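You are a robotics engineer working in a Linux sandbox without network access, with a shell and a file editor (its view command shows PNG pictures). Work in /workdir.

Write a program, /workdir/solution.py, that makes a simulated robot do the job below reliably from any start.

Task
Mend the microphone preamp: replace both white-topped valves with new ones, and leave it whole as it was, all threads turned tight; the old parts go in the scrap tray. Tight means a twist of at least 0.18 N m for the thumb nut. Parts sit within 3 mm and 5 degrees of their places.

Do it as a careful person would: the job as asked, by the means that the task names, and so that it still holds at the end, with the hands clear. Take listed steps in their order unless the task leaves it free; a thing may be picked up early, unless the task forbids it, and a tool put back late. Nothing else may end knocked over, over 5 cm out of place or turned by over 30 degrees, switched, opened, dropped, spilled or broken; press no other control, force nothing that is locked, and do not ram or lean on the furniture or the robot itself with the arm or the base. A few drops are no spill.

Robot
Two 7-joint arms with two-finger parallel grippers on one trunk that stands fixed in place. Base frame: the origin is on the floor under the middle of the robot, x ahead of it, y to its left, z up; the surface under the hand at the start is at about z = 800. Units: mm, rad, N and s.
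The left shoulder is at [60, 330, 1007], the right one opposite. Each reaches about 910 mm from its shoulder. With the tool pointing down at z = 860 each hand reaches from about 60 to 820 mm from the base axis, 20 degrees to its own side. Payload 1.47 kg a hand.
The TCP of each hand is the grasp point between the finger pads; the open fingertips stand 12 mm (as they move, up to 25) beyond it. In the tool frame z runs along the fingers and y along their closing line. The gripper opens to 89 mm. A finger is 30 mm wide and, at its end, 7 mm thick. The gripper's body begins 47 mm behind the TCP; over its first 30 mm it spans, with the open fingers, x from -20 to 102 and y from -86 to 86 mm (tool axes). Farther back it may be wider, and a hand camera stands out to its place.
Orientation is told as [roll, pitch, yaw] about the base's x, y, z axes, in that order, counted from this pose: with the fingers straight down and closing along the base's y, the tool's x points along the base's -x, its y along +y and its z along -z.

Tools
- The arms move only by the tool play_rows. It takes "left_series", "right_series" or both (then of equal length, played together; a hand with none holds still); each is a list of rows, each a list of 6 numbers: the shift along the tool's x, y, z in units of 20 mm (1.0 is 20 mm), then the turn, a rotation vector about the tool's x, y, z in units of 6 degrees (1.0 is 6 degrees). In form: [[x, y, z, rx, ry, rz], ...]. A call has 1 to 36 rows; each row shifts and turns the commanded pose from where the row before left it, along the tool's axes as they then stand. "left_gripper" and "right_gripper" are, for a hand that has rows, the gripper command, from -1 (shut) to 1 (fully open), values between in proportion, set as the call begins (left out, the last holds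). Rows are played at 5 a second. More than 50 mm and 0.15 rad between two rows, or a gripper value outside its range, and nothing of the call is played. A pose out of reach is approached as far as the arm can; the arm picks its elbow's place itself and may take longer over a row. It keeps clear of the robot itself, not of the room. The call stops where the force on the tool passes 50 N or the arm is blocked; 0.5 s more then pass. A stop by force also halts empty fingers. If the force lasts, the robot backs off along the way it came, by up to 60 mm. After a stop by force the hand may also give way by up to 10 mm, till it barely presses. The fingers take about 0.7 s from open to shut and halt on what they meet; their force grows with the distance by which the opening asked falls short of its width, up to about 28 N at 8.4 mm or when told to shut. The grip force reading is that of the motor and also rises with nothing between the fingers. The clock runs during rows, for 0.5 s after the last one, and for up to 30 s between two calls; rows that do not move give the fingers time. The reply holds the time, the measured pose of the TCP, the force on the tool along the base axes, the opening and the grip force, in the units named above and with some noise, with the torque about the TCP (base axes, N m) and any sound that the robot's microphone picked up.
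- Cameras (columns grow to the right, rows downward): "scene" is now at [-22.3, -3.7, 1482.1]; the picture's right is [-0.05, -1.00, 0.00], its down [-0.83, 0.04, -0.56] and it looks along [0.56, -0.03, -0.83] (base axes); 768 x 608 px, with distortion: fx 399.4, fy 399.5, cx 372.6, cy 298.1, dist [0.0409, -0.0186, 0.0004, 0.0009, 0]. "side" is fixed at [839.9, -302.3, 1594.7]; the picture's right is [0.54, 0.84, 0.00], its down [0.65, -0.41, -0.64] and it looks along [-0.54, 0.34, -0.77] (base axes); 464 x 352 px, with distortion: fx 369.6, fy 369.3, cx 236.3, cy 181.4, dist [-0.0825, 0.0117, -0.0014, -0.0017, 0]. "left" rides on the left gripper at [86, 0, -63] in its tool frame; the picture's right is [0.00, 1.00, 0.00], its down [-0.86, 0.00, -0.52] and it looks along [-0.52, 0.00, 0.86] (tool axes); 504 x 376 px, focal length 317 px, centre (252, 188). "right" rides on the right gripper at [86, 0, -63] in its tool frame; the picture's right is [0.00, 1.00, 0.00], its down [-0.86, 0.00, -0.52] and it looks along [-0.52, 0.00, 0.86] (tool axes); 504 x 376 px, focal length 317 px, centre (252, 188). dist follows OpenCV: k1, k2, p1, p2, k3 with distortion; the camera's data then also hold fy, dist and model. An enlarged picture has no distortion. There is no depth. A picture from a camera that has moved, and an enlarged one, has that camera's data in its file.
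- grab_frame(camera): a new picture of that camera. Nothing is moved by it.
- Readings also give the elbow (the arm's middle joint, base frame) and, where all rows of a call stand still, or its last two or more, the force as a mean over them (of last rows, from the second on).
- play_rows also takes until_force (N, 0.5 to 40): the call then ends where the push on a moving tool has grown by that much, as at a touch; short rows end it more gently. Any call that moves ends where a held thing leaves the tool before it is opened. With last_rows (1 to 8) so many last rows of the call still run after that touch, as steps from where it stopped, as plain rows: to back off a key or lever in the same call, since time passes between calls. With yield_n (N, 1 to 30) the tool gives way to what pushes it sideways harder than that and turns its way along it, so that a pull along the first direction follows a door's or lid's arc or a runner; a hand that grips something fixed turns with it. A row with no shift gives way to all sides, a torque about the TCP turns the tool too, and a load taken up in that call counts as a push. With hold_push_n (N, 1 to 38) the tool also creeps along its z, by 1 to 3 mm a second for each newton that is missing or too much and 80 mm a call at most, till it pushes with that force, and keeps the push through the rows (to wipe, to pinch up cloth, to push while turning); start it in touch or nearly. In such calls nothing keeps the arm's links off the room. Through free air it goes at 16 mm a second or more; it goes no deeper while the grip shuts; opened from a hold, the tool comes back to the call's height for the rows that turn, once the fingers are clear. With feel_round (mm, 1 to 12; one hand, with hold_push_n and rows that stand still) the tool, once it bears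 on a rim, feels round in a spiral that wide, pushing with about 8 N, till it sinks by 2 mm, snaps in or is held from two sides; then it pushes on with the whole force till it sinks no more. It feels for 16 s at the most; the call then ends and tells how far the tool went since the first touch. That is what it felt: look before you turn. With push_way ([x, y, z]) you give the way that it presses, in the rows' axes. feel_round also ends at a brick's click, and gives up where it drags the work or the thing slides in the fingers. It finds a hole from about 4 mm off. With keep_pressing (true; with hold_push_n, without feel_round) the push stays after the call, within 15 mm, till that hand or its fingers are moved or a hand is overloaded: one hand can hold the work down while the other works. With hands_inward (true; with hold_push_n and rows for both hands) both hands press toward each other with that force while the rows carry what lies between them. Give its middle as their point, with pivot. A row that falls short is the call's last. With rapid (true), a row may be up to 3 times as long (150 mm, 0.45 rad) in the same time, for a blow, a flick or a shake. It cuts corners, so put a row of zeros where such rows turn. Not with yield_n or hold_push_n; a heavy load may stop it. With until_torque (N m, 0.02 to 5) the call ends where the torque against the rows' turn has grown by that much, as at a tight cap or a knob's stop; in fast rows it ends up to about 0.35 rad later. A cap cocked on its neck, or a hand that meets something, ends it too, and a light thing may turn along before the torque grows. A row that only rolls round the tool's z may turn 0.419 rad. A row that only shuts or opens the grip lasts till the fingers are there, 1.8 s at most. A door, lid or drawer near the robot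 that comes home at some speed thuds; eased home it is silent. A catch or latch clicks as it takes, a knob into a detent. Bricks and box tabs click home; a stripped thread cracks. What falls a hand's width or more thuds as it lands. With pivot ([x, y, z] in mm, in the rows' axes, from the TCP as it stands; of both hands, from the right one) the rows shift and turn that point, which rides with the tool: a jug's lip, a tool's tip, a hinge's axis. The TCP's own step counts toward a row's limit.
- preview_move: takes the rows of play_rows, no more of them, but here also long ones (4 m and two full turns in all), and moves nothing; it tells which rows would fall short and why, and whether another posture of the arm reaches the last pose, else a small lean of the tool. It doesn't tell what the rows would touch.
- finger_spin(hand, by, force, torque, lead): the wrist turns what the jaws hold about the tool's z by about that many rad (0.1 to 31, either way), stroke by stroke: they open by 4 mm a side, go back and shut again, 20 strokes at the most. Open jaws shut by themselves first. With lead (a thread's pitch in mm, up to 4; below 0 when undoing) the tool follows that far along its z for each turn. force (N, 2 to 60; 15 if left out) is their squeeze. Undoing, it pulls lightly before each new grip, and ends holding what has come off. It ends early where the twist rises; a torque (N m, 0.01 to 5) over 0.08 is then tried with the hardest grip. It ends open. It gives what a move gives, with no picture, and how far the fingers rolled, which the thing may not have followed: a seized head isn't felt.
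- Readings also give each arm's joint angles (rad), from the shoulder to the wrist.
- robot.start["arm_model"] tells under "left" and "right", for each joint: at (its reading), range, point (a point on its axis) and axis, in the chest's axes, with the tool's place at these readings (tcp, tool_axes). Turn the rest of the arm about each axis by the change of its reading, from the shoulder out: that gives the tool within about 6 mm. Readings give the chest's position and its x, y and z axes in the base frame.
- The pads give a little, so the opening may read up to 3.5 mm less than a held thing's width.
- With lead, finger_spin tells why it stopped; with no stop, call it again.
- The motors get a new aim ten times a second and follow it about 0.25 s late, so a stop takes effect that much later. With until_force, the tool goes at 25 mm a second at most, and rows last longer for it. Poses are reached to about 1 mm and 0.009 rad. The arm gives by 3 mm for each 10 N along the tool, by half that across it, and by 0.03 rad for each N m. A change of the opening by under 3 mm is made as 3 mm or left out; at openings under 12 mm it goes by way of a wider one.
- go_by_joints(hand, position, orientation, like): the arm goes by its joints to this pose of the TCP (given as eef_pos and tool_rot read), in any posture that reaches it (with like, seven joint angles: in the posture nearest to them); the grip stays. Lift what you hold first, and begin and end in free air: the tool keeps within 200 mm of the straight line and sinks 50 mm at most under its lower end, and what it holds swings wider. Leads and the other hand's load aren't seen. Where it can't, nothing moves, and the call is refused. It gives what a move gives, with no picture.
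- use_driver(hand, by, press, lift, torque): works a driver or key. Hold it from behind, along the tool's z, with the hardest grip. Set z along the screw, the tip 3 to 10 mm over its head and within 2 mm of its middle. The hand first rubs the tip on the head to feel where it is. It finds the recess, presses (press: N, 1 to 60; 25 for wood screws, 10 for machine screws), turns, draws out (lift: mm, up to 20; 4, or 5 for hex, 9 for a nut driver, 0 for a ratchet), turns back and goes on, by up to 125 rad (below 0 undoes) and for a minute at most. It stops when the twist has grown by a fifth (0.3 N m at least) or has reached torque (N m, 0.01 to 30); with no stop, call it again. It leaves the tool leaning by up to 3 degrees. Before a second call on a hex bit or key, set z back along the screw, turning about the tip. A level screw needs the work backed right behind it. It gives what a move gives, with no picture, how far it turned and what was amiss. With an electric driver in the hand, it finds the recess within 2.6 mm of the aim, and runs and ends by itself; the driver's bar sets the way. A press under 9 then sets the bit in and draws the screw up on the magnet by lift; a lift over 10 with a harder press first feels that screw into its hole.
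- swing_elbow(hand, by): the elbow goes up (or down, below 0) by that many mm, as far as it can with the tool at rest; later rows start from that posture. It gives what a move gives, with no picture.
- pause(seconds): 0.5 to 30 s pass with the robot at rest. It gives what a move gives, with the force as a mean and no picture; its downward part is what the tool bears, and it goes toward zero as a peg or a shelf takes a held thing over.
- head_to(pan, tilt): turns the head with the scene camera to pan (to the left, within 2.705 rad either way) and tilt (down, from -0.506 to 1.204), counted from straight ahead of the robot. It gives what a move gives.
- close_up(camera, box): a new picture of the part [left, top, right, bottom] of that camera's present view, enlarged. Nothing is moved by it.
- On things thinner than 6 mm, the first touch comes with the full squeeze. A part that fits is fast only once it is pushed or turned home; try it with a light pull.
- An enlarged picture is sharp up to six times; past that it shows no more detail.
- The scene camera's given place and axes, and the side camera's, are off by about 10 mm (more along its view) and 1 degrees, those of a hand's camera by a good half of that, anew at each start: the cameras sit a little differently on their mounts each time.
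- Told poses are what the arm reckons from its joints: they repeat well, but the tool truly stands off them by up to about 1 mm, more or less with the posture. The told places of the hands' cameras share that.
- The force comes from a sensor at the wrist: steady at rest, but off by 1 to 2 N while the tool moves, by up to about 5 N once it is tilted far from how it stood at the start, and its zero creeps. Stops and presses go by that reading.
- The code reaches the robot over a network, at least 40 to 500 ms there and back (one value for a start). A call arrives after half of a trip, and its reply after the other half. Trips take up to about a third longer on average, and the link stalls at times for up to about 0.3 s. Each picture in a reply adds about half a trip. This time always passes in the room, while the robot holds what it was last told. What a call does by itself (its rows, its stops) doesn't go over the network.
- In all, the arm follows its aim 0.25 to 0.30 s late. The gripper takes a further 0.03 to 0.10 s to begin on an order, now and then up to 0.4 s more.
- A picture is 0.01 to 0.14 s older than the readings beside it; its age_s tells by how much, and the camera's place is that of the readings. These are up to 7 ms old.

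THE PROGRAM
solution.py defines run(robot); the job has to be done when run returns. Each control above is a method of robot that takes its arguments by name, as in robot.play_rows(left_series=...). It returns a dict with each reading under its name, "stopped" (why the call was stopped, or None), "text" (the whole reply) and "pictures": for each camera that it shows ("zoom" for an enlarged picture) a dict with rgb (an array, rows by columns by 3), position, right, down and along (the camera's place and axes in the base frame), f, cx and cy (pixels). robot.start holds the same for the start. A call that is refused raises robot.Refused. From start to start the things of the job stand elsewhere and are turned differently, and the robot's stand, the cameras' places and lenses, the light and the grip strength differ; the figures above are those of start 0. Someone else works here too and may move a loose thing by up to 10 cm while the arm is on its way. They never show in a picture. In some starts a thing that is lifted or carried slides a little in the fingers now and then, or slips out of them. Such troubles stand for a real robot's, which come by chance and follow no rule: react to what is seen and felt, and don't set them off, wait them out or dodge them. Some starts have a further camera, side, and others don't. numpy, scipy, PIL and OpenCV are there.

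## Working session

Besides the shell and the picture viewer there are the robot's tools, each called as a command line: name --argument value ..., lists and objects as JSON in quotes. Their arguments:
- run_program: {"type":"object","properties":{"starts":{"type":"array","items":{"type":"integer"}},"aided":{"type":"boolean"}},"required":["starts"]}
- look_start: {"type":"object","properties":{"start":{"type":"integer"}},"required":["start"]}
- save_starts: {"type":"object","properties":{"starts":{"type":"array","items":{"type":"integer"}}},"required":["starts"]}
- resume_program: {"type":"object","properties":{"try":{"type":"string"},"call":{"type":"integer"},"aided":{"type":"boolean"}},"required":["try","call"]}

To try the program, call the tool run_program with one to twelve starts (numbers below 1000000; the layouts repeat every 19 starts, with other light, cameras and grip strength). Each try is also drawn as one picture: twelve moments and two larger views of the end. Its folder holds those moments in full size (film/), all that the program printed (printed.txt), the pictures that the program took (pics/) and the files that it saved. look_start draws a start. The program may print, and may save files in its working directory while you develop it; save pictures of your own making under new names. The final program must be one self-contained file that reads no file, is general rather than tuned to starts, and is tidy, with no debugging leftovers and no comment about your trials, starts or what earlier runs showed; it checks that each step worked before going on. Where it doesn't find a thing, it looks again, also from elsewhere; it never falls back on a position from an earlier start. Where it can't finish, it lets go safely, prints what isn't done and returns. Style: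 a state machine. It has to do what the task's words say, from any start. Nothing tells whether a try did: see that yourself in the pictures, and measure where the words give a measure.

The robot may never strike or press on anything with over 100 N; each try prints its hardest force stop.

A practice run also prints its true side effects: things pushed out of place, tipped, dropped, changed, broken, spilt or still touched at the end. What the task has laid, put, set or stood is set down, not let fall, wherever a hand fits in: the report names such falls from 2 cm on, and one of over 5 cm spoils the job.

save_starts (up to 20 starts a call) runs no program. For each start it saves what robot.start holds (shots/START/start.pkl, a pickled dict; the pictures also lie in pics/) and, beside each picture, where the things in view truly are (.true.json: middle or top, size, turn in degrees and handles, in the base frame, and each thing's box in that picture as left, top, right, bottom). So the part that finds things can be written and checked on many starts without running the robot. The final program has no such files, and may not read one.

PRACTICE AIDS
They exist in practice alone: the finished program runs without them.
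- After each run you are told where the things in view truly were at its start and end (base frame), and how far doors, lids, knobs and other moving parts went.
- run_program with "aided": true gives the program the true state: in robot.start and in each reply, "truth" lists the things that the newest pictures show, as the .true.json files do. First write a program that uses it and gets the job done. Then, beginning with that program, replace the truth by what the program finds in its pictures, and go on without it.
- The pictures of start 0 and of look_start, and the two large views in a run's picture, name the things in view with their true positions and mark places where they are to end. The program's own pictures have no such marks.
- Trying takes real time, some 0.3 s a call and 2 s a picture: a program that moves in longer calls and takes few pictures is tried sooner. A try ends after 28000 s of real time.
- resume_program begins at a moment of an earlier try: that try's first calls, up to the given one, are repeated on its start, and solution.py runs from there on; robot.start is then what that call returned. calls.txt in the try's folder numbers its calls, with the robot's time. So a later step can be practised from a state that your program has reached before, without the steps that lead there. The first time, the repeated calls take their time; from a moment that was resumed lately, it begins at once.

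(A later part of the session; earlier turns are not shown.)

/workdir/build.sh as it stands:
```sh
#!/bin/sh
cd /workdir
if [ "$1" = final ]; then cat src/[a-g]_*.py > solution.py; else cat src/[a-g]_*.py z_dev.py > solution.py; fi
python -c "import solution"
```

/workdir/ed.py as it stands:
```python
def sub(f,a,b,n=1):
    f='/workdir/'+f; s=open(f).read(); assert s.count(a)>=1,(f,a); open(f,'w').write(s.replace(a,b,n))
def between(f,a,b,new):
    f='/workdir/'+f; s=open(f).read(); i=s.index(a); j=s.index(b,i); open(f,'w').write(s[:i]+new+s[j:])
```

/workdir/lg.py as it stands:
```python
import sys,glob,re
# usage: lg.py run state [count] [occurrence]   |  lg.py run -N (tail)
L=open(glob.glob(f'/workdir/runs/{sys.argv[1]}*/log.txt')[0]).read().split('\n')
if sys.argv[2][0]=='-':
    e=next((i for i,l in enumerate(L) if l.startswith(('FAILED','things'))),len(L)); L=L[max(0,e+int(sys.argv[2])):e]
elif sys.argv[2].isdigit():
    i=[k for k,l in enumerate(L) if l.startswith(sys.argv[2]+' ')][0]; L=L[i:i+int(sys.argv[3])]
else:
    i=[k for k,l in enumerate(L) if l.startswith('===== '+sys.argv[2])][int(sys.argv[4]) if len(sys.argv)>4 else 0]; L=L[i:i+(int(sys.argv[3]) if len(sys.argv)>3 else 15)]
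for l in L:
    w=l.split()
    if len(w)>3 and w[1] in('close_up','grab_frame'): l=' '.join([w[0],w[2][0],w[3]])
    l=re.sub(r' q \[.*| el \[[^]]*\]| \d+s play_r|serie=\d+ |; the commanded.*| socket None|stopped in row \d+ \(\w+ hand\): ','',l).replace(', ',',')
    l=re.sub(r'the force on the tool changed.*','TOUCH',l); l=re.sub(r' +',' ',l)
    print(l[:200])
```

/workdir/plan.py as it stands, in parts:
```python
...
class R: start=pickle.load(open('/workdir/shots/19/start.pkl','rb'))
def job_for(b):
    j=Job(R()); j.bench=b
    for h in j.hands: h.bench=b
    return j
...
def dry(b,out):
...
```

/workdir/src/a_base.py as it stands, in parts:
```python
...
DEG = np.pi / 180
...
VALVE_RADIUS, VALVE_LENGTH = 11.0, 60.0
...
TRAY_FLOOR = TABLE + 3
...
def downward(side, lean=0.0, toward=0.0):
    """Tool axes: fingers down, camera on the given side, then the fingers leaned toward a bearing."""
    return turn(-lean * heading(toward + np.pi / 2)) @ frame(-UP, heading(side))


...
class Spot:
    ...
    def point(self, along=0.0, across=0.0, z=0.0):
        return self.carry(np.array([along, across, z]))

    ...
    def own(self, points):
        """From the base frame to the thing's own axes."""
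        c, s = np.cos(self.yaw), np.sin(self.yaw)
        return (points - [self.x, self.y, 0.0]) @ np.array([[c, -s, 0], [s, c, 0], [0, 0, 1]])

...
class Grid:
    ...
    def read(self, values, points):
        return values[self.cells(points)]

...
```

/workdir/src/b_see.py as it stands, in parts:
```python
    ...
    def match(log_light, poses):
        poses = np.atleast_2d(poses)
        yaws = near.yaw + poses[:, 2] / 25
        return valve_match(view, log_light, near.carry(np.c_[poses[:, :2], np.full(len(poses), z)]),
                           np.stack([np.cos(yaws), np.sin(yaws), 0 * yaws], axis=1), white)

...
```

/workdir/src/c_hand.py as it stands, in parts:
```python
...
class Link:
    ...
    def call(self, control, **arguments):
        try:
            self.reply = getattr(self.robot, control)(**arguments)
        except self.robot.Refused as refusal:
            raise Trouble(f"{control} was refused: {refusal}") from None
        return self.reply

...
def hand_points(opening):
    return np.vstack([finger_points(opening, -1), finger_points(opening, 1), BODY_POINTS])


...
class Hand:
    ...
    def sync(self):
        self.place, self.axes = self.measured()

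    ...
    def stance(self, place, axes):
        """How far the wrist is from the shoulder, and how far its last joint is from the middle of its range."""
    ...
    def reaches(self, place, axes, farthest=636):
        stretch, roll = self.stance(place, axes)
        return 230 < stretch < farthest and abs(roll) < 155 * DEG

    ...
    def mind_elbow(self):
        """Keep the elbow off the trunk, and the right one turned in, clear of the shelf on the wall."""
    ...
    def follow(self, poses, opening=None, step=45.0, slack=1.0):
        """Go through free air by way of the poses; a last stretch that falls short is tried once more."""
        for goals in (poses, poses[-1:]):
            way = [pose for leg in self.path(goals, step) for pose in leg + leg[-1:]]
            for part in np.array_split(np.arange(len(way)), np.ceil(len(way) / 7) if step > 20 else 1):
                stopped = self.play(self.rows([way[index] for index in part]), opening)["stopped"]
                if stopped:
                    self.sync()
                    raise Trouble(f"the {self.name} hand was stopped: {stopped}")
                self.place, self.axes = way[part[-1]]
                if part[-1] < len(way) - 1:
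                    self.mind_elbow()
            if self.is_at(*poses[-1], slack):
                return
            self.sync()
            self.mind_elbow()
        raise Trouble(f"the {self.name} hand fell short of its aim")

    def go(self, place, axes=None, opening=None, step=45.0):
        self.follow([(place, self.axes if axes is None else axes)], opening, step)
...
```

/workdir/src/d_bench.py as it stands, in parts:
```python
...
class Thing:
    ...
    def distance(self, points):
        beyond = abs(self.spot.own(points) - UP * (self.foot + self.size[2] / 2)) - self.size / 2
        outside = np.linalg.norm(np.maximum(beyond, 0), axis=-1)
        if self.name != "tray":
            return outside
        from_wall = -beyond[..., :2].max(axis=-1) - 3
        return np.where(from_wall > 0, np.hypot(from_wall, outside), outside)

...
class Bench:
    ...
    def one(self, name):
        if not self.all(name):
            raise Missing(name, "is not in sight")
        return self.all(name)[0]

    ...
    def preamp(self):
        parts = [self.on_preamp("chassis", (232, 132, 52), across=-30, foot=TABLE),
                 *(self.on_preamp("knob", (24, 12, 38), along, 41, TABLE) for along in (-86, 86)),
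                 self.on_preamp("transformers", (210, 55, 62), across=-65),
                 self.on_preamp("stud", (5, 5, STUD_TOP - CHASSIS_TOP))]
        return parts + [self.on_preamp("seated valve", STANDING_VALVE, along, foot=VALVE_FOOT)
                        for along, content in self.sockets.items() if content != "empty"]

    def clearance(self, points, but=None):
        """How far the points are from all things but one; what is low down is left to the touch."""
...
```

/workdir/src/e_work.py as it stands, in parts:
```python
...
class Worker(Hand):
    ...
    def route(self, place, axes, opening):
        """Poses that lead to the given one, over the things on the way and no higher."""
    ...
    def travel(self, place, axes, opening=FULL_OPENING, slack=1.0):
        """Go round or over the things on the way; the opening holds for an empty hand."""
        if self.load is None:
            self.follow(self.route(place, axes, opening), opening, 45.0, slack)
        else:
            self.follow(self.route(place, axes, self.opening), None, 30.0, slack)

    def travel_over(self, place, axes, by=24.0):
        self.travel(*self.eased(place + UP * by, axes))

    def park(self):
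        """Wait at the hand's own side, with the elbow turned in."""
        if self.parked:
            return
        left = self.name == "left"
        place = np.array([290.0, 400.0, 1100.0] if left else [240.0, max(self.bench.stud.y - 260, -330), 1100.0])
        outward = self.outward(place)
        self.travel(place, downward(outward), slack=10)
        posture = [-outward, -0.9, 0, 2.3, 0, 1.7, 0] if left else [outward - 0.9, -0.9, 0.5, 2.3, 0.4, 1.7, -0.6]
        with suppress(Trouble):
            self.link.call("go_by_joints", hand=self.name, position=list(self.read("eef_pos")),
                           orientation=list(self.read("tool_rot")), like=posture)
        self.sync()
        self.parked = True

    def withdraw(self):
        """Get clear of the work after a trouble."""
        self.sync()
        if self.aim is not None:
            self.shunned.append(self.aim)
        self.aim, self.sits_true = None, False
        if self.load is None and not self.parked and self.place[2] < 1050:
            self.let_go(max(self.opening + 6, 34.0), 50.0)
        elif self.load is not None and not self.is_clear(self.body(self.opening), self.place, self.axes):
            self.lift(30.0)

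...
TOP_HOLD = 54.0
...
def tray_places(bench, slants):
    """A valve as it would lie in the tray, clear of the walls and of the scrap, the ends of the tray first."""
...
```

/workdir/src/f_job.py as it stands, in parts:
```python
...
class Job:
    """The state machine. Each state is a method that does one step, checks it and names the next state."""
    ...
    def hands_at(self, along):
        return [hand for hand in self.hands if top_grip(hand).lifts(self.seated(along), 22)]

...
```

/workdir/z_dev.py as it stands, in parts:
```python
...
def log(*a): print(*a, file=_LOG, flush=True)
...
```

View /workdir/runs/027_start69/film.png

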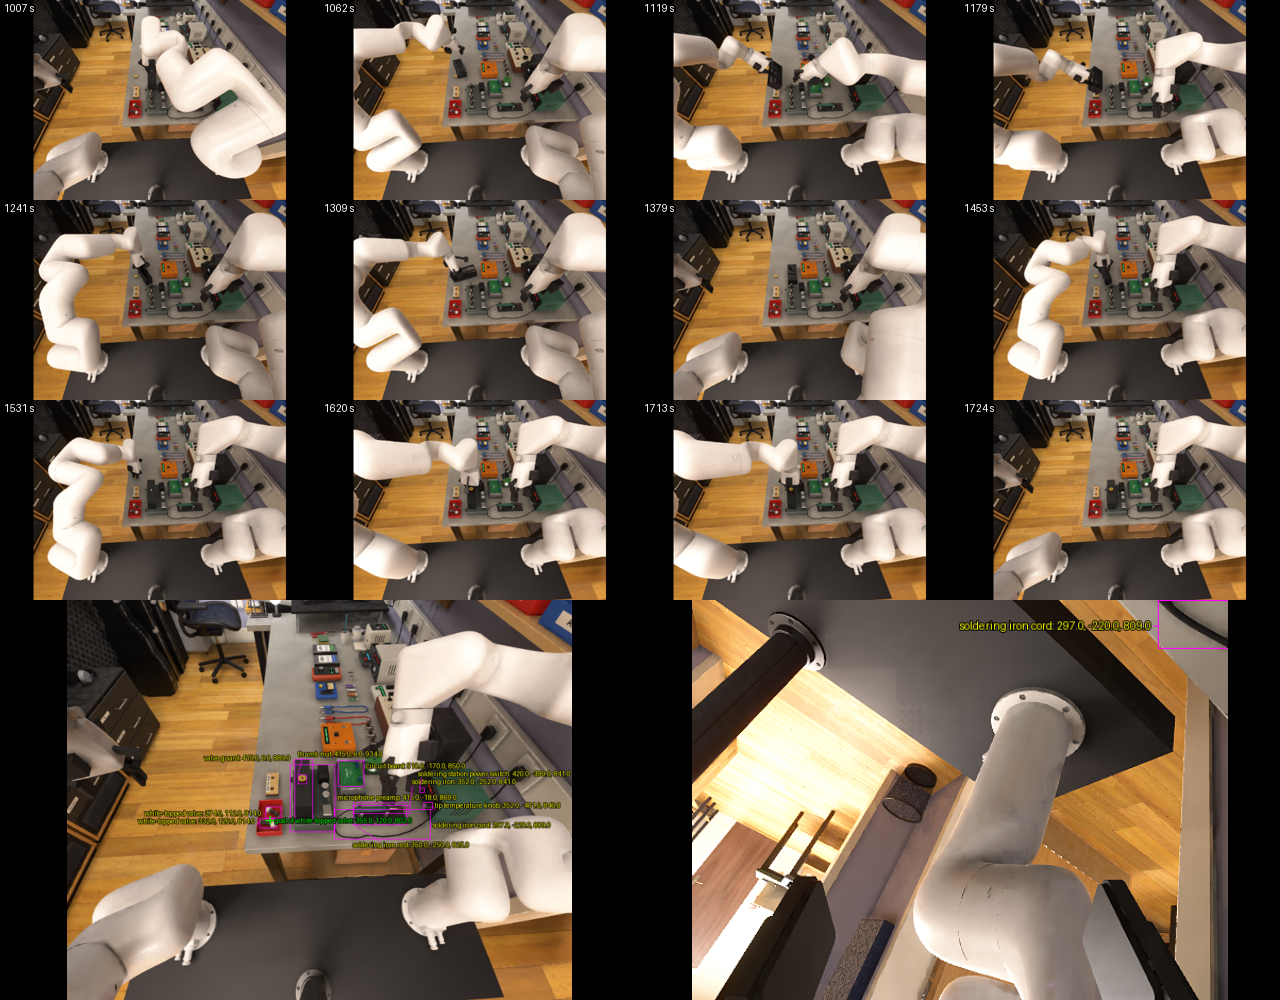

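```bash
cd /workdir && grep -nE "^[0-9]+ [0-9]+s (go_by_|swing_|play_r) r|=====|TROUBLE" runs/027_start69/log.txt | grep -v "fetch_guard\|check_guard" | sed -E 's/F \[[^]]*\]//; s/series=//; s/gripp=[-0-9.]*//' | cut -d: -f2- | cut -c1-215 | head -90
```

```text
===== recover call 333 ssss
334 1011s play_r r serie=3  [441.8, 2.8, 1034.8] w 33.9  el [-5, -159, 1241]    q [-0.92, -0.68, 1.35, 1.9, 0.6, 1.23, 0.29]
335 1013s play_r r serie=5 [430.7, 2.3, 1083.6] w 33.9  el [-7, -168, 1249]    q [-0.88, -0.66, 1.27, 1.8, 0.55, 1.35, 0.32]
===== inspect call 335 ssss
336 1015s play_r r serie=7  [311.9, -157.8, 1095.1] w 88.3  el [-113, -224, 1224]    q [-0.4, -0.9, 0.61, 2.23, 0.46, 1.6, -0.17]
337 1017s play_r r serie=6  [240.2, -254.6, 1100.5] w 88.3  el [-154, -250, 1198]    q [-0.29, -1.04, 0.31, 2.36, 0.27, 1.8, -0.47]
338 1018s go_by_ r  [240.3, -254.6, 1100.4] w 88.3  el [-150, -227, 1190]    q [-0.38, -1.07, 0.34, 2.35, 0.31, 1.82, -0.53]
===== survey call 342 ssss
===== roll_guard call 362 ssss
367 1077s play_r r serie=7  [403.9, -132.7, 1022.6] w 88.3  el [-50, -207, 1255]    q [-0.59, -0.68, 0.88, 2.27, 0.56, 1.24, -0.31]
368 1079s play_r r serie=6  [600.2, 11.5, 931.0] w 88.3  el [128, -130, 1216]    q [-1.68, -0.69, 2.04, 1.7, 0.71, 0.86, -0.15]
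369 1081s play_r r serie=6  [698.1, 84.6, 874.0] w 88.3  el [216, -102, 1118]    q [-2.02, -1.08, 2.22, 1.15, 0.84, 0.86, -0.03]
370 1082s play_r r serie=2 [698.2, 84.5, 874.0] w 88.3  el [216, -102, 1118]    q [-2.02, -1.08, 2.22, 1.15, 0.84, 0.86, -0.03]
371 1083s play_r r serie=2 [698.7, 84.9, 874.1] w 88.3  el [217, -102, 1117]    q [-2.02, -1.08, 2.22, 1.14, 0.84, 0.86, -0.03]
372 1086s play_r r serie=11 force=4.0 [713.3, 89.4, 839.4] w 88.3  el [236, -103, 1089]    q [-2.09, -1.18, 2.25, 1.04, 0.86, 0.84, -0.02]
373 1088s play_r r serie=4  [713.1, 89.6, 839.7] w 74.9  el [235, -104, 1090]    q [-2.09, -1.18, 2.25, 1.04, 0.86, 0.84, -0.02]
374 1090s play_r r serie=9 force=10.0 [713.4, 90.5, 870.1] w 74.9  el [235, -108, 1100]    q [-2.09, -1.14, 2.22, 1.01, 0.84, 0.9, -0.01]
375 1094s play_r r serie=7 [589.7, 93.4, 925.7] w 74.9  el [126, -142, 1227]    q [-1.71, -0.61, 2.27, 1.8, 1.16, 0.5, -0.16]
376 1096s play_r r serie=7 [489.4, 95.7, 969.2] w 74.9  el [94, -236, 1287]    q [-1.56, -0.19, 2.37, 2.12, 1.57, 0.23, -0.41]
377 1097s play_r r serie=2 [489.5, 95.7, 969.3] w 74.9  el [94, -236, 1287]    q [-1.56, -0.19, 2.37, 2.12, 1.57, 0.23, -0.41]
378 1098s play_r r serie=2 [490.0, 95.6, 971.0] w 74.9  el [96, -238, 1287]    q [-1.56, -0.19, 2.37, 2.12, 1.56, 0.24, -0.39]
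385 1114s play_r r serie=3  [489.9, 95.6, 970.9] w 88.8  el [96, -237, 1288]    q [-1.56, -0.19, 2.36, 2.12, 1.56, 0.24, -0.39]
386 1116s play_r r serie=6 [461.1, 50.1, 1015.3] w 88.8  el [95, -339, 1302]    q [-1.57, 0.16, 2.4, 2.37, 0.94, 0.07, 0.07]
===== stow_guard call 386 ssss
387 1119s play_r r serie=6  [380.6, -60.1, 1045.9] w 88.8  el [11, -452, 1274]    q [-2.1, 0.62, 2.77, 2.55, -0.06, 0.65, 0.69]
388 1121s play_r r serie=5  [281.2, -199.3, 1083.7] w 88.8  el [-36, -520, 1215]    q [-2.12, 0.96, 2.82, 2.43, -0.23, 1.48, 0.52]
389 1122s play_r r serie=5  [241.2, -254.4, 1099.5] w 88.8  el [-44, -530, 1202]    q [-2.12, 1.03, 2.85, 2.36, -0.25, 1.78, 0.41]
390 1125s go_by_ r  [183.9, -210.0, 1055.9] w 88.8  el [67, -509, 1245]   stopped (right hand): the arm was blocked (forearm on something outside); the commanded pose is now the measured one q [-1.74, 0.76, 2.34, 2.
===== roll_guard call 402 ssss
419 1181s play_r r serie=7  [185.5, -201.1, 1050.5] w 88.8  el [66, -510, 1244]   stopped in row 4 (right hand): the arm was blocked (forearm on something outside); the commanded pose is now the measured one q [-1.7
TROUBLE the right hand was stopped: stopped in row 4 (right hand): the arm was blocked (forearm on something outside); the commanded pose is now the measured one
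===== recover call 419 ssss
===== stow_guard call 419 ssss
420 1183s play_r r serie=7  [220.4, -234.6, 1081.3] w 88.8  el [12, -535, 1217]    q [-1.91, 0.94, 2.66, 2.32, -0.15, 1.86, 0.42]
421 1185s play_r r serie=6  [240.8, -254.0, 1100.2] w 88.8  el [-20, -546, 1195]    q [-2.0, 1.05, 2.81, 2.35, -0.3, 1.81, 0.5]
422 1191s go_by_ r  [240.5, -254.5, 1100.4] w 88.8  el [-148, -225, 1191]    q [-0.39, -1.07, 0.35, 2.35, 0.31, 1.82, -0.54]
===== roll_guard call 439 ssss
TROUBLE the guard slipped from the fingers
===== recover call 449 ssss
===== inspect call 451 ssss
===== survey call 455 ssss
===== roll_guard call 475 ssss
492 1319s play_r r serie=5  [332.5, -170.0, 1070.8] w 88.8  el [-85, -225, 1245]    q [-0.47, -0.79, 0.54, 2.3, 0.61, 1.58, -0.35]
493 1321s play_r r serie=5  [486.8, -30.9, 1021.7] w 88.8  el [91, -298, 1301]    q [-0.61, -0.07, 0.99, 2.06, 0.78, 1.0, -0.09]
494 1322s swing_ r by=-62.62 [486.7, -30.6, 1021.9] w 88.8  el [62, -145, 1239]    q [-1.3, -0.69, 1.34, 2.01, 1.31, 1.52, -0.34]
495 1324s play_r r serie=5  [548.1, 23.6, 1001.1] w 88.8  el [126, -138, 1225]    q [-1.64, -0.71, 1.7, 1.82, 1.51, 1.48, -0.29]
496 1326s play_r r serie=4 [548.2, 62.5, 962.3] w 88.8  el [130, -121, 1207]    q [-1.66, -0.78, 1.79, 1.8, 1.6, 1.42, -0.29]
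497 1327s play_r r serie=2 [548.4, 63.8, 962.9] w 88.8  el [130, -121, 1207]    q [-1.66, -0.78, 1.79, 1.79, 1.6, 1.42, -0.28]
498 1330s play_r r serie=13 force=4.0 [548.5, 95.3, 930.6] w 88.8  el [134, -105, 1188]    q [-1.68, -0.85, 1.87, 1.76, 1.67, 1.36, -0.28]
499 1332s play_r r serie=4  [548.1, 95.8, 931.0] w 74.9  el [134, -105, 1188]    q [-1.67, -0.85, 1.87, 1.76, 1.67, 1.36, -0.28]
===== stow_guard call 501 ssss
505 1347s play_r r serie=7 [554.7, 88.7, 1024.4] w 74.9  el [133, -126, 1210]    q [-1.67, -0.77, 1.76, 1.61, 1.5, 1.45, -0.33]
506 1349s play_r r serie=7 [577.0, 62.8, 1024.4] w 74.9  el [153, -124, 1201]    q [-1.77, -0.81, 1.76, 1.46, 1.35, 1.5, -1.03]
507 1352s play_r r serie=7 [598.8, 37.7, 1024.1] w 74.9  el [178, -127, 1190]    q [-1.88, -0.85, 1.8, 1.28, 1.18, 1.55, -1.74]
508 1354s play_r r serie=7 [620.7, 13.0, 1024.1] w 74.9  el [207, -134, 1178]    q [-2.01, -0.9, 1.86, 1.08, 1.01, 1.6, -2.45]
509 1356s play_r r serie=7 [636.1, -5.7, 998.0] w 74.9  el [226, -136, 1161]    q [-2.08, -0.96, 1.92, 0.98, 0.9, 1.61, -2.99]
510 1358s play_r r serie=6 [636.1, -5.6, 863.6] w 74.9  el [220, -105, 1117]    q [-2.02, -1.12, 1.95, 1.17, 1.0, 1.43, -3.06]
511 1359s play_r r serie=2 [636.1, -5.6, 863.8] w 74.9  el [220, -105, 1117]    q [-2.02, -1.12, 1.95, 1.17, 1.0, 1.43, -3.06]
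512 1364s play_r r serie=36 force=2.5 [636.4, -5.6, 840.3] w 74.9  el [222, -104, 1113]   stopped in row 20 (right hand): the force on the tool changed by as much as was asked; the commanded pose now lies on the row
513 1365s play_r r serie=29 force=2.5 [636.2, -5.3, 840.5] w 74.9  el [222, -104, 1113]   stopped in row 4 (right hand): the force on the tool changed by as much as was asked; the commanded pose now lies on the row'
514 1367s play_r r serie=3  [636.4, -5.5, 840.5] w 88.8  el [222, -104, 1113]    q [-2.02, -1.13, 2.0, 1.2, 0.99, 1.37, -3.06]
515 1368s play_r r serie=4 [636.2, -5.4, 880.3] w 88.8  el [222, -111, 1126]    q [-2.03, -1.08, 1.98, 1.15, 0.96, 1.44, -3.04]
516 1370s play_r r serie=7  [536.7, -68.3, 950.6] w 88.8  el [112, -103, 1192]    q [-1.58, -0.88, 1.63, 1.7, 0.89, 1.45, -2.52]
517 1372s play_r r serie=6  [418.7, -142.4, 1011.0] w 88.8  el [3, -97, 1183]    q [-1.14, -1.01, 1.1, 2.09, 0.86, 1.64, -1.88]
518 1374s swing_ r by=58.59 [418.5, -142.3, 1010.8] w 88.8  el [-5, -153, 1237]    q [-0.96, -0.75, 1.1, 2.12, 0.66, 1.46, -1.72]
519 1376s play_r r serie=6  [299.1, -215.6, 1069.6] w 88.8  el [-82, -120, 1164]    q [-0.84, -1.15, 0.65, 2.31, 0.62, 1.83, -1.16]
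520 1377s swing_ r by=46.36 [299.7, -217.0, 1069.8] w 88.8  el [-109, -187, 1205]    q [-0.57, -0.98, 0.58, 2.33, 0.48, 1.69, -0.97]
521 1379s play_r r serie=6  [241.0, -253.4, 1100.0] w 88.8  el [-126, -163, 1167]    q [-0.64, -1.16, 0.43, 2.33, 0.41, 1.9, -0.72]
522 1380s go_by_ r  [241.4, -253.7, 1099.7] w 88.8  el [-148, -225, 1192]    q [-0.38, -1.07, 0.35, 2.35, 0.31, 1.81, -0.53]
===== roll_guard call 528 ssss
533 1395s play_r r serie=6  [372.0, -169.8, 1027.9] w 88.8  el [-51, -210, 1255]    q [-0.58, -0.69, 0.81, 2.25, 0.47, 1.43, -0.26]
534 1397s play_r r serie=6  [570.1, -47.1, 920.5] w 88.8  el [159, -146, 1219]    q [-1.84, -0.68, 2.08, 1.59, 0.62, 1.24, 0.06]
535 1399s play_r r serie=5  [635.2, -5.3, 873.5] w 88.8  el [229, -129, 1147]    q [-2.11, -0.97, 2.21, 1.18, 0.74, 1.33, 0.17]
536 1400s play_r r serie=2 [635.2, -5.3, 873.7] w 88.8  el [229, -129, 1147]    q [-2.11, -0.97, 2.21, 1.18, 0.74, 1.33, 0.17]
537 1401s play_r r serie=2 [636.8, -6.5, 874.2] w 88.8  el [230, -128, 1146]    q [-2.11, -0.97, 2.21, 1.17, 0.75, 1.33, 0.17]
538 1404s play_r r serie=10 force=4.0 [637.0, -6.0, 840.8] w 88.8  el [231, -123, 1134]    q [-2.1, -1.01, 2.23, 1.2, 0.78, 1.28, 0.15]
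539 1405s play_r r serie=4  [637.1, -6.2, 840.8] w 74.9  el [231, -123, 1134]    q [-2.11, -1.01, 2.23, 1.2, 0.78, 1.28, 0.15]
540 1408s play_r r serie=9 force=10.0 [636.8, -6.2, 870.9] w 74.9  el [229, -129, 1147]    q [-2.11, -0.96, 2.23, 1.19, 0.73, 1.31, 0.17]
541 1411s play_r r serie=7 [565.2, 45.4, 961.1] w 74.9  el [159, -168, 1236]    q [-1.9, -0.57, 2.22, 1.58, 0.89, 1.17, 0.08]
542 1413s play_r r serie=6 [493.8, 94.7, 971.0] w 74.4  el [123, -216, 1275]    q [-1.76, -0.32, 2.28, 1.94, 1.25, 0.92, -0.19]
543 1414s play_r r serie=2 [493.8, 94.7, 971.0] w 74.4  el [123, -216, 1275]    q [-1.76, -0.32, 2.28, 1.94, 1.25, 0.92, -0.19]
544 1416s play_r r serie=2 [491.7, 95.6, 970.3] w 74.4  el [122, -216, 1274]    q [-1.76, -0.31, 2.28, 1.95, 1.25, 0.92, -0.19]
551 1430s play_r r serie=3  [491.5, 95.5, 971.2] w 88.8  el [120, -217, 1275]    q [-1.75, -0.31, 2.28, 1.94, 1.24, 0.92, -0.18]
552 1432s play_r r serie=6 [491.4, 45.8, 1020.5] w 88.8  el [112, -273, 1293]    q [-1.74, -0.11, 2.22, 2.0, 1.03, 0.93, -0.09]
===== stow_guard call 552 ssss
553 1434s play_r r serie=7  [351.5, -120.0, 1064.3] w 88.8  el [16, -469, 1267]    q [-2.05, 0.66, 2.64, 2.35, -0.03, 1.16, 0.45]
554 1436s play_r r serie=7  [238.7, -253.0, 1098.8] w 88.8  el [-53, -523, 1203]    q [-2.16, 1.02, 2.88, 2.37, -0.23, 1.77, 0.39]
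555 1439s go_by_ r  [258.7, -218.2, 1065.4] w 88.8  el [60, -469, 1270]   stopped (right hand): the arm was blocked (forearm on something outside); the commanded pose is now the measured one q [-1.83, 0.6, 2.37, 2.1
===== fit_guard call 577 ssss
===== fetch_nut call 598 ssss
```

```bash
cd /workdir && grep -l "blocked" runs/02[0-7]*/log.txt; cat > t.py <<'EOF'
from dev import *
import re
for f in sorted(glob.glob('runs/02[2-7]*/log.txt')):
    st='';worst=(999,);seq=[]
    for l in open(f):
        if l.startswith('====='): st=l.split()[1]
        m=re.match(r'(\d+) \d+s \w+ r .*?\[\s*([-\d.]+),\s*([-\d.]+),\s*([-\d.]+)\] w .* el \[(-?\d+), (-?\d+), (-?\d+)\]',l)
        if m and int(m[1])>12:
            e=[int(m[k]) for k in (5,6,7)]
            if e[1]<worst[0]: worst=(e[1],e,st,m[1],[float(m[k]) for k in (2,3,4)])
    print(f.split('/')[1],worst[1:])
EOF
python t.py
```

```text
runs/027_start69/log.txt
022_start53 ([-138, -419, 1209], 'calibrate', '29', [240.4, -297.6, 1100.2])
022_start54 ([-142, -271, 1216], 'check_tray', '226', [271.4, -283.8, 1073.6])
022_start55 ([-107, -453, 1221], 'calibrate', '29', [240.5, -247.7, 1099.4])
022_start56 ([212, -371, 1259], 'fetch_guard', '435', [605.0, -132.0, 1010.3])
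022_start57 ([-4, -409, 1285], 'calibrate', '23', [276.6, -98.9, 1110.0])
022_start58 ([61, -397, 1297], 'calibrate', '13', [423.1, -178.5, 1110.5])
022_start59 ([46, -234, 1288], 'calibrate', '24', [420.9, -43.8, 1109.1])
022_start60 ([61, -377, 1301], 'calibrate', '13', [403.8, -129.9, 1110.4])
023_start53 ([94, -227, 1283], 'fetch_valve', '396', [563.8, -90.5, 962.7])
024_start61 ([-132, -435, 1208], 'calibrate', '29', [240.2, -293.8, 1098.5])
024_start62 ([-11, -376, 1292], 'calibrate', '28', [300.2, -84.3, 1073.7])
024_start63 ([-7, -455, 1267], 'calibrate', '23', [294.7, -168.0, 1108.9])
024_start64 ([-136, -446, 1198], 'calibrate', '29', [240.1, -330.0, 1099.8])
024_start65 ([-136, -427, 1207], 'calibrate', '29', [239.8, -296.9, 1099.7])
024_start66 ([-145, -241, 1203], 'fit_guard', '319', [241.2, -303.8, 1103.2])
024_start67 ([-138, -441, 1199], 'calibrate', '29', [239.7, -329.5, 1099.9])
024_start68 ([201, -351, 1269], 'fetch_guard', '295', [613.2, -82.0, 1003.3])
024_start69 ([-118, -439, 1217], 'calibrate', '29', [239.0, -253.5, 1099.5])
024_start70 ([-147, -243, 1200], 'fit_guard', '320', [241.2, -304.2, 1100.0])
024_start72 ([-134, -432, 1208], 'calibrate', '29', [239.8, -296.8, 1099.9])
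024_start78 ([-147, -238, 1200], 'fetch_valve', '408', [317.6, -88.3, 1032.0])
025_start69 ()
026_start78 ([-150, -226, 1189], '', '247', [239.1, -263.2, 1097.9])
027_start69 ([-20, -546, 1195], 'stow_guard', '421', [240.8, -254.0, 1100.2])
```

```bash
cd /workdir && python lg.py 027_start69 439 18 | cut -c1-250; grep -n "^45[0-9] close_up\|^4[56][0-9] grab" runs/027_start69/log.txt | grep -o "valvegua[^ ]*" | uniq; python lg.py 024_start69 329 6 | cut -c1-200; python - <<'EOF'
import pickle
s=pickle.load(open('/workdir/shots/19/start.pkl','rb'))
print(s['arm_model']['right']['range'])
EOF
```

```text
439 l #14
===== roll_guard call 439 ssss
440 l gripp=0.48 [569.5,101.9,983.8] w 65.9 F [0.2,-0.1,-0.7] 
441 l gripp=0.48 [616.4,87.0,951.8] w 65.9 F [-0.2,-0.3,-0.8] 
442 l gripp=0.48 [663.2,71.7,919.8] w 65.9 F [-0.1,-0.3,-0.7] 
443 l gripp=0.48 [682.5,65.9,905.2] w 65.9 F [0.0,-0.2,-0.5] 
444 l [682.5,65.9,905.3] w 65.9 F [-0.1,-0.2,-0.5] 
445 l [683.3,64.9,905.3] w 65.9 F [-0.1,-0.2,-0.6] 
446 l force=4.0 [683.9,64.7,864.2] w 65.9 F [-0.3,-0.3,-0.5] 
447 l gripp=-1.0 [683.8,64.6,864.5] w 51.2 F [-0.1,-0.5,-0.5] 
448 l force=10.0 [683.3,64.8,894.0] w 50.9 F [0.0,-0.5,-2.2] 
449 l [654.0,73.6,901.5] w 0.0 F [-0.4,-0.5,-0.9] the held thing left the tool
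TROUBLE the guard slipped from the fingers
===== recover call 449 ssss
450 l gripp=-0.24 [654.0,73.5,901.6] w 33.9 F [-0.6,-0.3,-0.8] 
451 l [653.8,78.9,951.5] w 33.9 F [-0.3,-0.5,-0.8] 
===== inspect call 451 ssss
452 l gripp=1.0 [569.6,65.6,980.0] w 88.8 F [-0.4,-0.2,-1.2] 
329 r force=10.0 [726.3,-23.6,904.0] w 50.4 F [-1.8,0.2,-2.1] 
===== fit_guard call 329 ssss
330 r [698.1,-21.5,1033.1] w 50.4 F [-1.2,-0.3,-2.2] 
331 r [499.6,-4.2,1033.2] w 50.4 F [0.8,-0.1,-1.3] 
332 1007s swing_ r by=-35.65 [498.5,-2.6,1033.8] w 50.4 F [-1.3,0.2,-1.9] 
333 r [442.2,2.5,1033.6] w 0.0 F [-1.1,0.0,-0.3] the held thing left the tool
[[-3.05433, 3.05433], [-2.02458, 2.05949], [-3.05433, 3.05433], [-0.05236, 3.15905], [-3.05433, 3.05433], [-1.65806, 3.10669], [-3.05433, 3.05433]]
```

```bash
cd /workdir && cat > t2.py <<'EOF'
from ed import *
between('src/e_work.py','''        if self.load is None:
            self.follow(self.route''','    def travel_over','''        self.mind_elbow()
        if self.load is None:
            self.follow(self.route(place, axes, opening), opening, 45.0, slack)
        else:
            self.follow(self.route(place, axes, self.opening), None, 30.0, slack)
        self.mind_elbow()

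''')
between('src/e_work.py','''        with suppress(Trouble):
            self.link.call("go_by_joints"''','    def withdraw','''        stopped = None
        with suppress(Trouble):
            stopped = self.link.call("go_by_joints", hand=self.name, position=list(self.read("eef_pos")),
                                     orientation=list(self.read("tool_rot")), like=posture)["stopped"]
        self.sync()
        self.parked = not stopped

''')
sub('plan.py','j=Job(R()); j.bench=b','j=Job(R()); j.bench=b; b.guard_fell=False')
EOF
python t2.py && ./build.sh && cat stress.py | head -40; (timeout 570 python plan.py > v/plan.txt 2>&1 &); timeout 560 python stress.py 0 1 2 > v/stress.txt 2>&1; cut -c1-250 v/plan.txt; grep -c . v/stress.txt; grep '!!!' v/stress.txt | cut -c1-300
```

```text
from plan import *
import plan
def shake(b,rng):
    for v in b.all('valve'):
        for _ in range(300):
            d=rng.uniform(20,100)*heading(rng.uniform(0,7))[:2]; w=replace(v,spot=Spot(*(v.spot.xy+d),rng.uniform(-3.14,3.14)))
            P=w.points()
            if b.grid.read(b.free,P).all() and P[:,0].min()>b.front and b.clearance(P,v)>6 and b.one('tray').level_distance(P).min()>6: v.spot=w.spot; break
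B=pickle.load(open('benches.pkl','rb'))
for seed in map(int,sys.argv[1:]):
    for k in sorted(B):
        b=copy.deepcopy(B[k]); rng=np.random.default_rng(seed*100+k); out=[]; t=time.time()
        if seed%2: shake(b,rng); plan.HOOK=None
        else: plan.HOOK=lambda: shake(b,rng)
        try: dry(b,out); ok=True
        except (Trouble,StopIteration,TypeError) as e: out.append('!!! '+repr(e)); ok=False; pickle.dump(b,open(f'v/fail_{seed}_{k}.pkl','wb'))
        print(seed,k,'ok' if ok else ' '.join(out)+str([(round(v.spot.x),round(v.spot.y),round(v.spot.yaw/DEG)) for v in b.all('valve')]),f'{time.time()-t:.0f}s',sum(o.startswith('pick') for o in out),flush=True)
0 stud(387,-43)  nutl(568,-111,-60) guardr(584,57,30) pulll45 pulll30 pick(486,116,17)l0Fo34 ho[470,44,956] pick(658,7,-14)l26o34 pick(472,105,30)l0Fo34 ho[470,44,956] backlT nutl 7s
1 stud(517,-94)  nutl(688,62,-90) guardr(728,-74,60) pulll45 pulll38 SLIDE('left', np.float64(30.0), array([ 0., 24.,  0.])) pick(568,-21,-19)l167Fo32 ho[500,-2,978] pick(671,-6,-91)l35o34 pick(656,-26,-180)l10Fo34 ho[600,-48,938] backrT nutl 22s
2 stud(536,-4)  nutl(360,-48,-60) guardl(696,72,-75) pulll45 pulll38 pick(329,39,168)l900Fo29 ho[600,124,945] pick(392,48,134)r134o32 pick(368,16,150)r10Fo34 ho[450,69,918] backlT nutl 16s
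3 stud(489,-43)  nutl(672,17,-90) guardl(680,89,0) pulll45 pulll45 pick(332,-33,83)l633Fo32 ho[589,3,942] pick(284,-90,52)l32Fo34 ho[589,6,939] backlT nutl 7s
4 stud(409,-35)  nutl(624,-15,-60) guardr(752,-71,0) pulll45 pulll30 pick(595,46,-133)l16Fo29 ho[470,53,956] pick(554,-58,-146)l6Fo34 ho[470,55,954] backrT nutl 2s
5 stud(374,61)  nutl(632,145,-30) guardl(664,65,15) pulll30 pullr30 pick(433,214,-38)l77Fo32 ho[520,151,894] pick(543,151,-111)l0Fo34 ho[520,148,896] backlT nutl 3s
6 stud(414,-144)  nutl(496,-52,-60) guardr(632,-36,0) pulll45 pulll30 pick(685,-159,-107)r275Fo32 ho[520,-114,939] pick(460,29,41)l0Fo34 ho[420,-56,956] backlT nutl 3s
7 stud(516,-94) L nutl(728,-18,-30) guardr(856,-122,0) pulll45 pulll45 pick(691,61,27)l0Fo34 ho[500,-6,956] pick(666,-92,-101)r57Fo32 ho[600,-61,936] backrT nutl 3s
8 stud(445,-36)  nutl(640,16,-30) guardr(672,-64,0) pulll45 pulll45 pick(558,121,-23)l57Fo32 ho[445,51,956] pick(647,92,-51)l16Fo29 ho[445,51,956] backrT nutl 2s
9 stud(515,-43)  nutl(552,57,0) guardr(752,-71,15) pulll45 pulll45 pick(681,32,164)l7Fo34 ho[500,42,958] pick(743,13,-130)l201Fo34 ho[500,49,961] backrT nutl 2s
10 stud(495,-94)  nutl(696,46,-60) guardr(656,-42,-60) pulll45 pulll45 pick(456,75,158)r901Fo29 ho[595,-62,925] pick(304,-82,73)l0Fo34 ho[495,-6,956] backrT nutl 5s
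11 stud(531,15) L nutl(752,51,0) guardr(760,-21,15) pulll45 pulll30 pick(700,175,116)l3Fo34 ho[500,101,958] pick(702,96,-99)l0Fo34 ho[500,103,956] backrT nutl 2s
12 stud(416,6)  nutl(592,-54,0) guardr(728,-22,0) pulll30 pulll45 pick(593,26,-91)l16Fo29 ho[470,94,956] pick(593,92,37)l109Fo34 ho[520,55,940] backrT nutl 8s
13 stud(516,-43)  nutl(672,1,-30) guardr(752,-63,15) pulll45 pulll45 pick(698,96,106)l0Fo34 ho[500,44,956] pick(621,135,141)l901Fo29 ho[600,5,945] backrT nutl 4s
14 stud(452,22)  nutl(688,130,-30) guardr(696,-14,0) pulll45 pulll30 pick(620,105,83)l0Fo34 ho[452,110,956] SLIDE('left', np.float64(0.0), array([17., 17.,  0.])) pick(483,100,132)r62o32 pick(616,58,90)l10Fo34 ho[552,69,938] backlT nutl 15s
15 stud(412,-37)  nutl(568,-1,-30) guardl(712,23,-75) pulll45 pulll30 pick(573,-72,38)l219Fo32 ho[520,88,940] pick(582,75,-93)l116o29 pick(584,-73,-90)l0Fo34 ho[470,51,956] backlT nutl 11s
16 stud(564,-94)  nutl(592,6,0) guardr(800,-114,0) pulll45 pullr45 pick(726,88,-22)l0Fo34 ho[500,-7,956] pick(633,49,147)l164o29 pick(664,62,-180)l4Fo34 ho[500,-7,956] backrT nutl 4s
17 stud(400,13)  nutl(640,-23,-30) guardl(728,73,30) pulll45 !!! StopIteration() 2s
18 stud(525,-102)  nutl(368,-98,30) guardr(720,-50,75) pulll45 pullr30 pick(553,57,1)l16Fo29 ho[500,-14,956] SLIDE('left', np.float64(-15.0), array([-17.,  17.,   0.])) pick(654,-5,66)l274Fo32 ho[500,-13,958] backrT nutl 10s
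57
0 2 stud(536,-4)  nutl(360,-48,-60) guardl(696,72,-75) pulll45 pulll38 SLIDENone !!! TypeError('cannot unpack non-iterable NoneType object')[(378, 24, 82), (350, 40, -95)] 61s 0
0 17 stud(400,13)  nutl(640,-23,-30) guardl(728,73,30) pulll45 !!! StopIteration()[(614, 145, 128), (562, 25, 75)] 3s 0
1 7 stud(516,-94)  nutl(688,62,0) guardr(808,-122,0) pulll45 pulll45 pick(768,55,138)l60o34 pick(736,14,120)l108Fo34 ho[600,-45,940] pick(658,-33,-9)l9o34 WIDE !!! Trouble('there is no room for the valve')[] 12s 3
1 14 stud(452,22)  nutl(608,66,-30) guardr(696,-14,0) pulll45 pulll30 pick(632,131,-176)l4Fo34 ho[452,110,956] SLIDENone !!! TypeError('cannot unpack non-iterable NoneType object')[(469, 76, -2)] 32s 1
1 16 stud(564,-94) !!! Trouble('there is no room for the nut')[(722, 48, 5), (611, 50, 42)] 4s 0
1 17 stud(400,13)  nutl(464,129,0) guardl(752,1,15) pulll45 !!! StopIteration()[(677, 129, -66), (582, 23, 144)] 2s 0
2 14 stud(452,22)  nutl(688,130,-30) guardr(696,-14,0) pulll45 pulll30 pick(674,53,-102)l4Fo34 ho[452,110,956] SLIDENone !!! TypeError('cannot unpack non-iterable NoneType object')[(487, 78, 5)] 29s 1
2 17 stud(400,13)  nutl(640,-23,-30) guardl(728,73,30) pulll45 !!! StopIteration()[(614, 145, 128), (562, 25, 75)] 2s 0
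```

```bash
cd /workdir && cat > t.py <<'EOF'
from plan import *
B=pickle.load(open('benches.pkl','rb'))
b=B[17]; out=[]
try: dry(b,out)
except Exception as e: print(out,repr(e))
j=job_for(b); tray=b.one('tray'); print(tray.spot,[ (t.name,t.spot) for t in b.things]); print(tray.spot.own(b.scrap).mean(0))
for h in j.hands:
    print(h.name,h in j.hands_at(69))
    for slants, lean in itertools.product(((90, 70, 110), (55, 125), (30, 150, 0)), np.array([60, 45, 38, 30]) * DEG):
        for valve in tray_places(b, slants):
            axes = downward(valve.spot.yaw, lean, valve.spot.yaw)
            rest = max(6 * np.sin(lean), VALVE_RADIUS * np.sin(lean) - 7 * np.cos(lean))
            place = valve.spot.point(VALVE_LENGTH / 2 - 4, 0, TRAY_FLOOR + rest) - axes[:, 2] * TOP_HOLD
            st=h.stance(place,axes)
            if h.reaches(place,axes) and st[0]>300:
                P=hand_points(34)@axes.T+place
                w=min((t.distance(P).min(),t.name) for t in b.preamp()+b.things)
                if w[0]>0: print(' ',round(lean/DEG),tray.spot.own(valve.spot.point())[0].round(),round(valve.spot.yaw/DEG),np.round(st,1),round(b.clearance(P),1),w[1])
EOF
python t.py | head -70
```

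```text
['stud(400,13)', '', 'nutl(640,-23,-30)', 'guardl(728,73,30)', 'pulll45'] StopIteration()
Spot(x=np.float64(354.60363144254404), y=np.float64(121.25387685016747), yaw=np.float64(-0.0002200009208677134)) [('tray', Spot(x=np.float64(354.60363144254404), y=np.float64(121.25387685016747), yaw=np.float64(-0.0002200009208677134))), ('holder', Spot(x=np.float64(547.8430675914041), y=np.float64(126.55428970146387), yaw=np.float64(-0.06892853322398196))), ('valve', Spot(x=np.float64(614.2313315122005), y=np.float64(144.56974757870555), yaw=np.float64(2.230801469693237))), ('valve', Spot(x=np.float64(561.9897717293337), y=np.float64(25.4592159533046), yaw=np.float64(1.3087173359819833))), ('nut', Spot(x=np.float64(640.0), y=np.float64(-23.30012428258047), yaw=np.float64(-0.5235987755982988))), ('guard', Spot(x=np.float64(728.0), y=np.float64(72.69987571741953), yaw=np.float64(0.5235987755982988)))]
[ 12.   0. 814.]
left True
  30 -34.0 70 [329.1   2.3] 0.7 tray
  30 -24.0 70 [334.2   2.3] 2.9 seated valve
  45 -34.0 -125 [301.7  -2.3] 0.5 tray
  45 -24.0 -125 [311.6  -2.3] 5.2 tray
  38 -24.0 -125 [300.9  -2.2] 7.7 tray
  30 -24.0 55 [302.9   2.1] 2.2 seated valve
right True
  45 -34.0 -90 [634.8  -2.7] 0.5 tray
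  38 -34.0 -90 [606.3  -2.7] 0.5 tray
  30 -34.0 -90 [572.   -2.7] 0.5 tray
  30 -34.0 70 [333.4   0.4] 0.7 tray
  30 -24.0 70 [338.9   0.4] 2.9 seated valve
  30 -34.0 55 [331.9  -0.2] 2.3 tray
  30 -24.0 55 [336.8  -0.1] 2.2 seated valve
```

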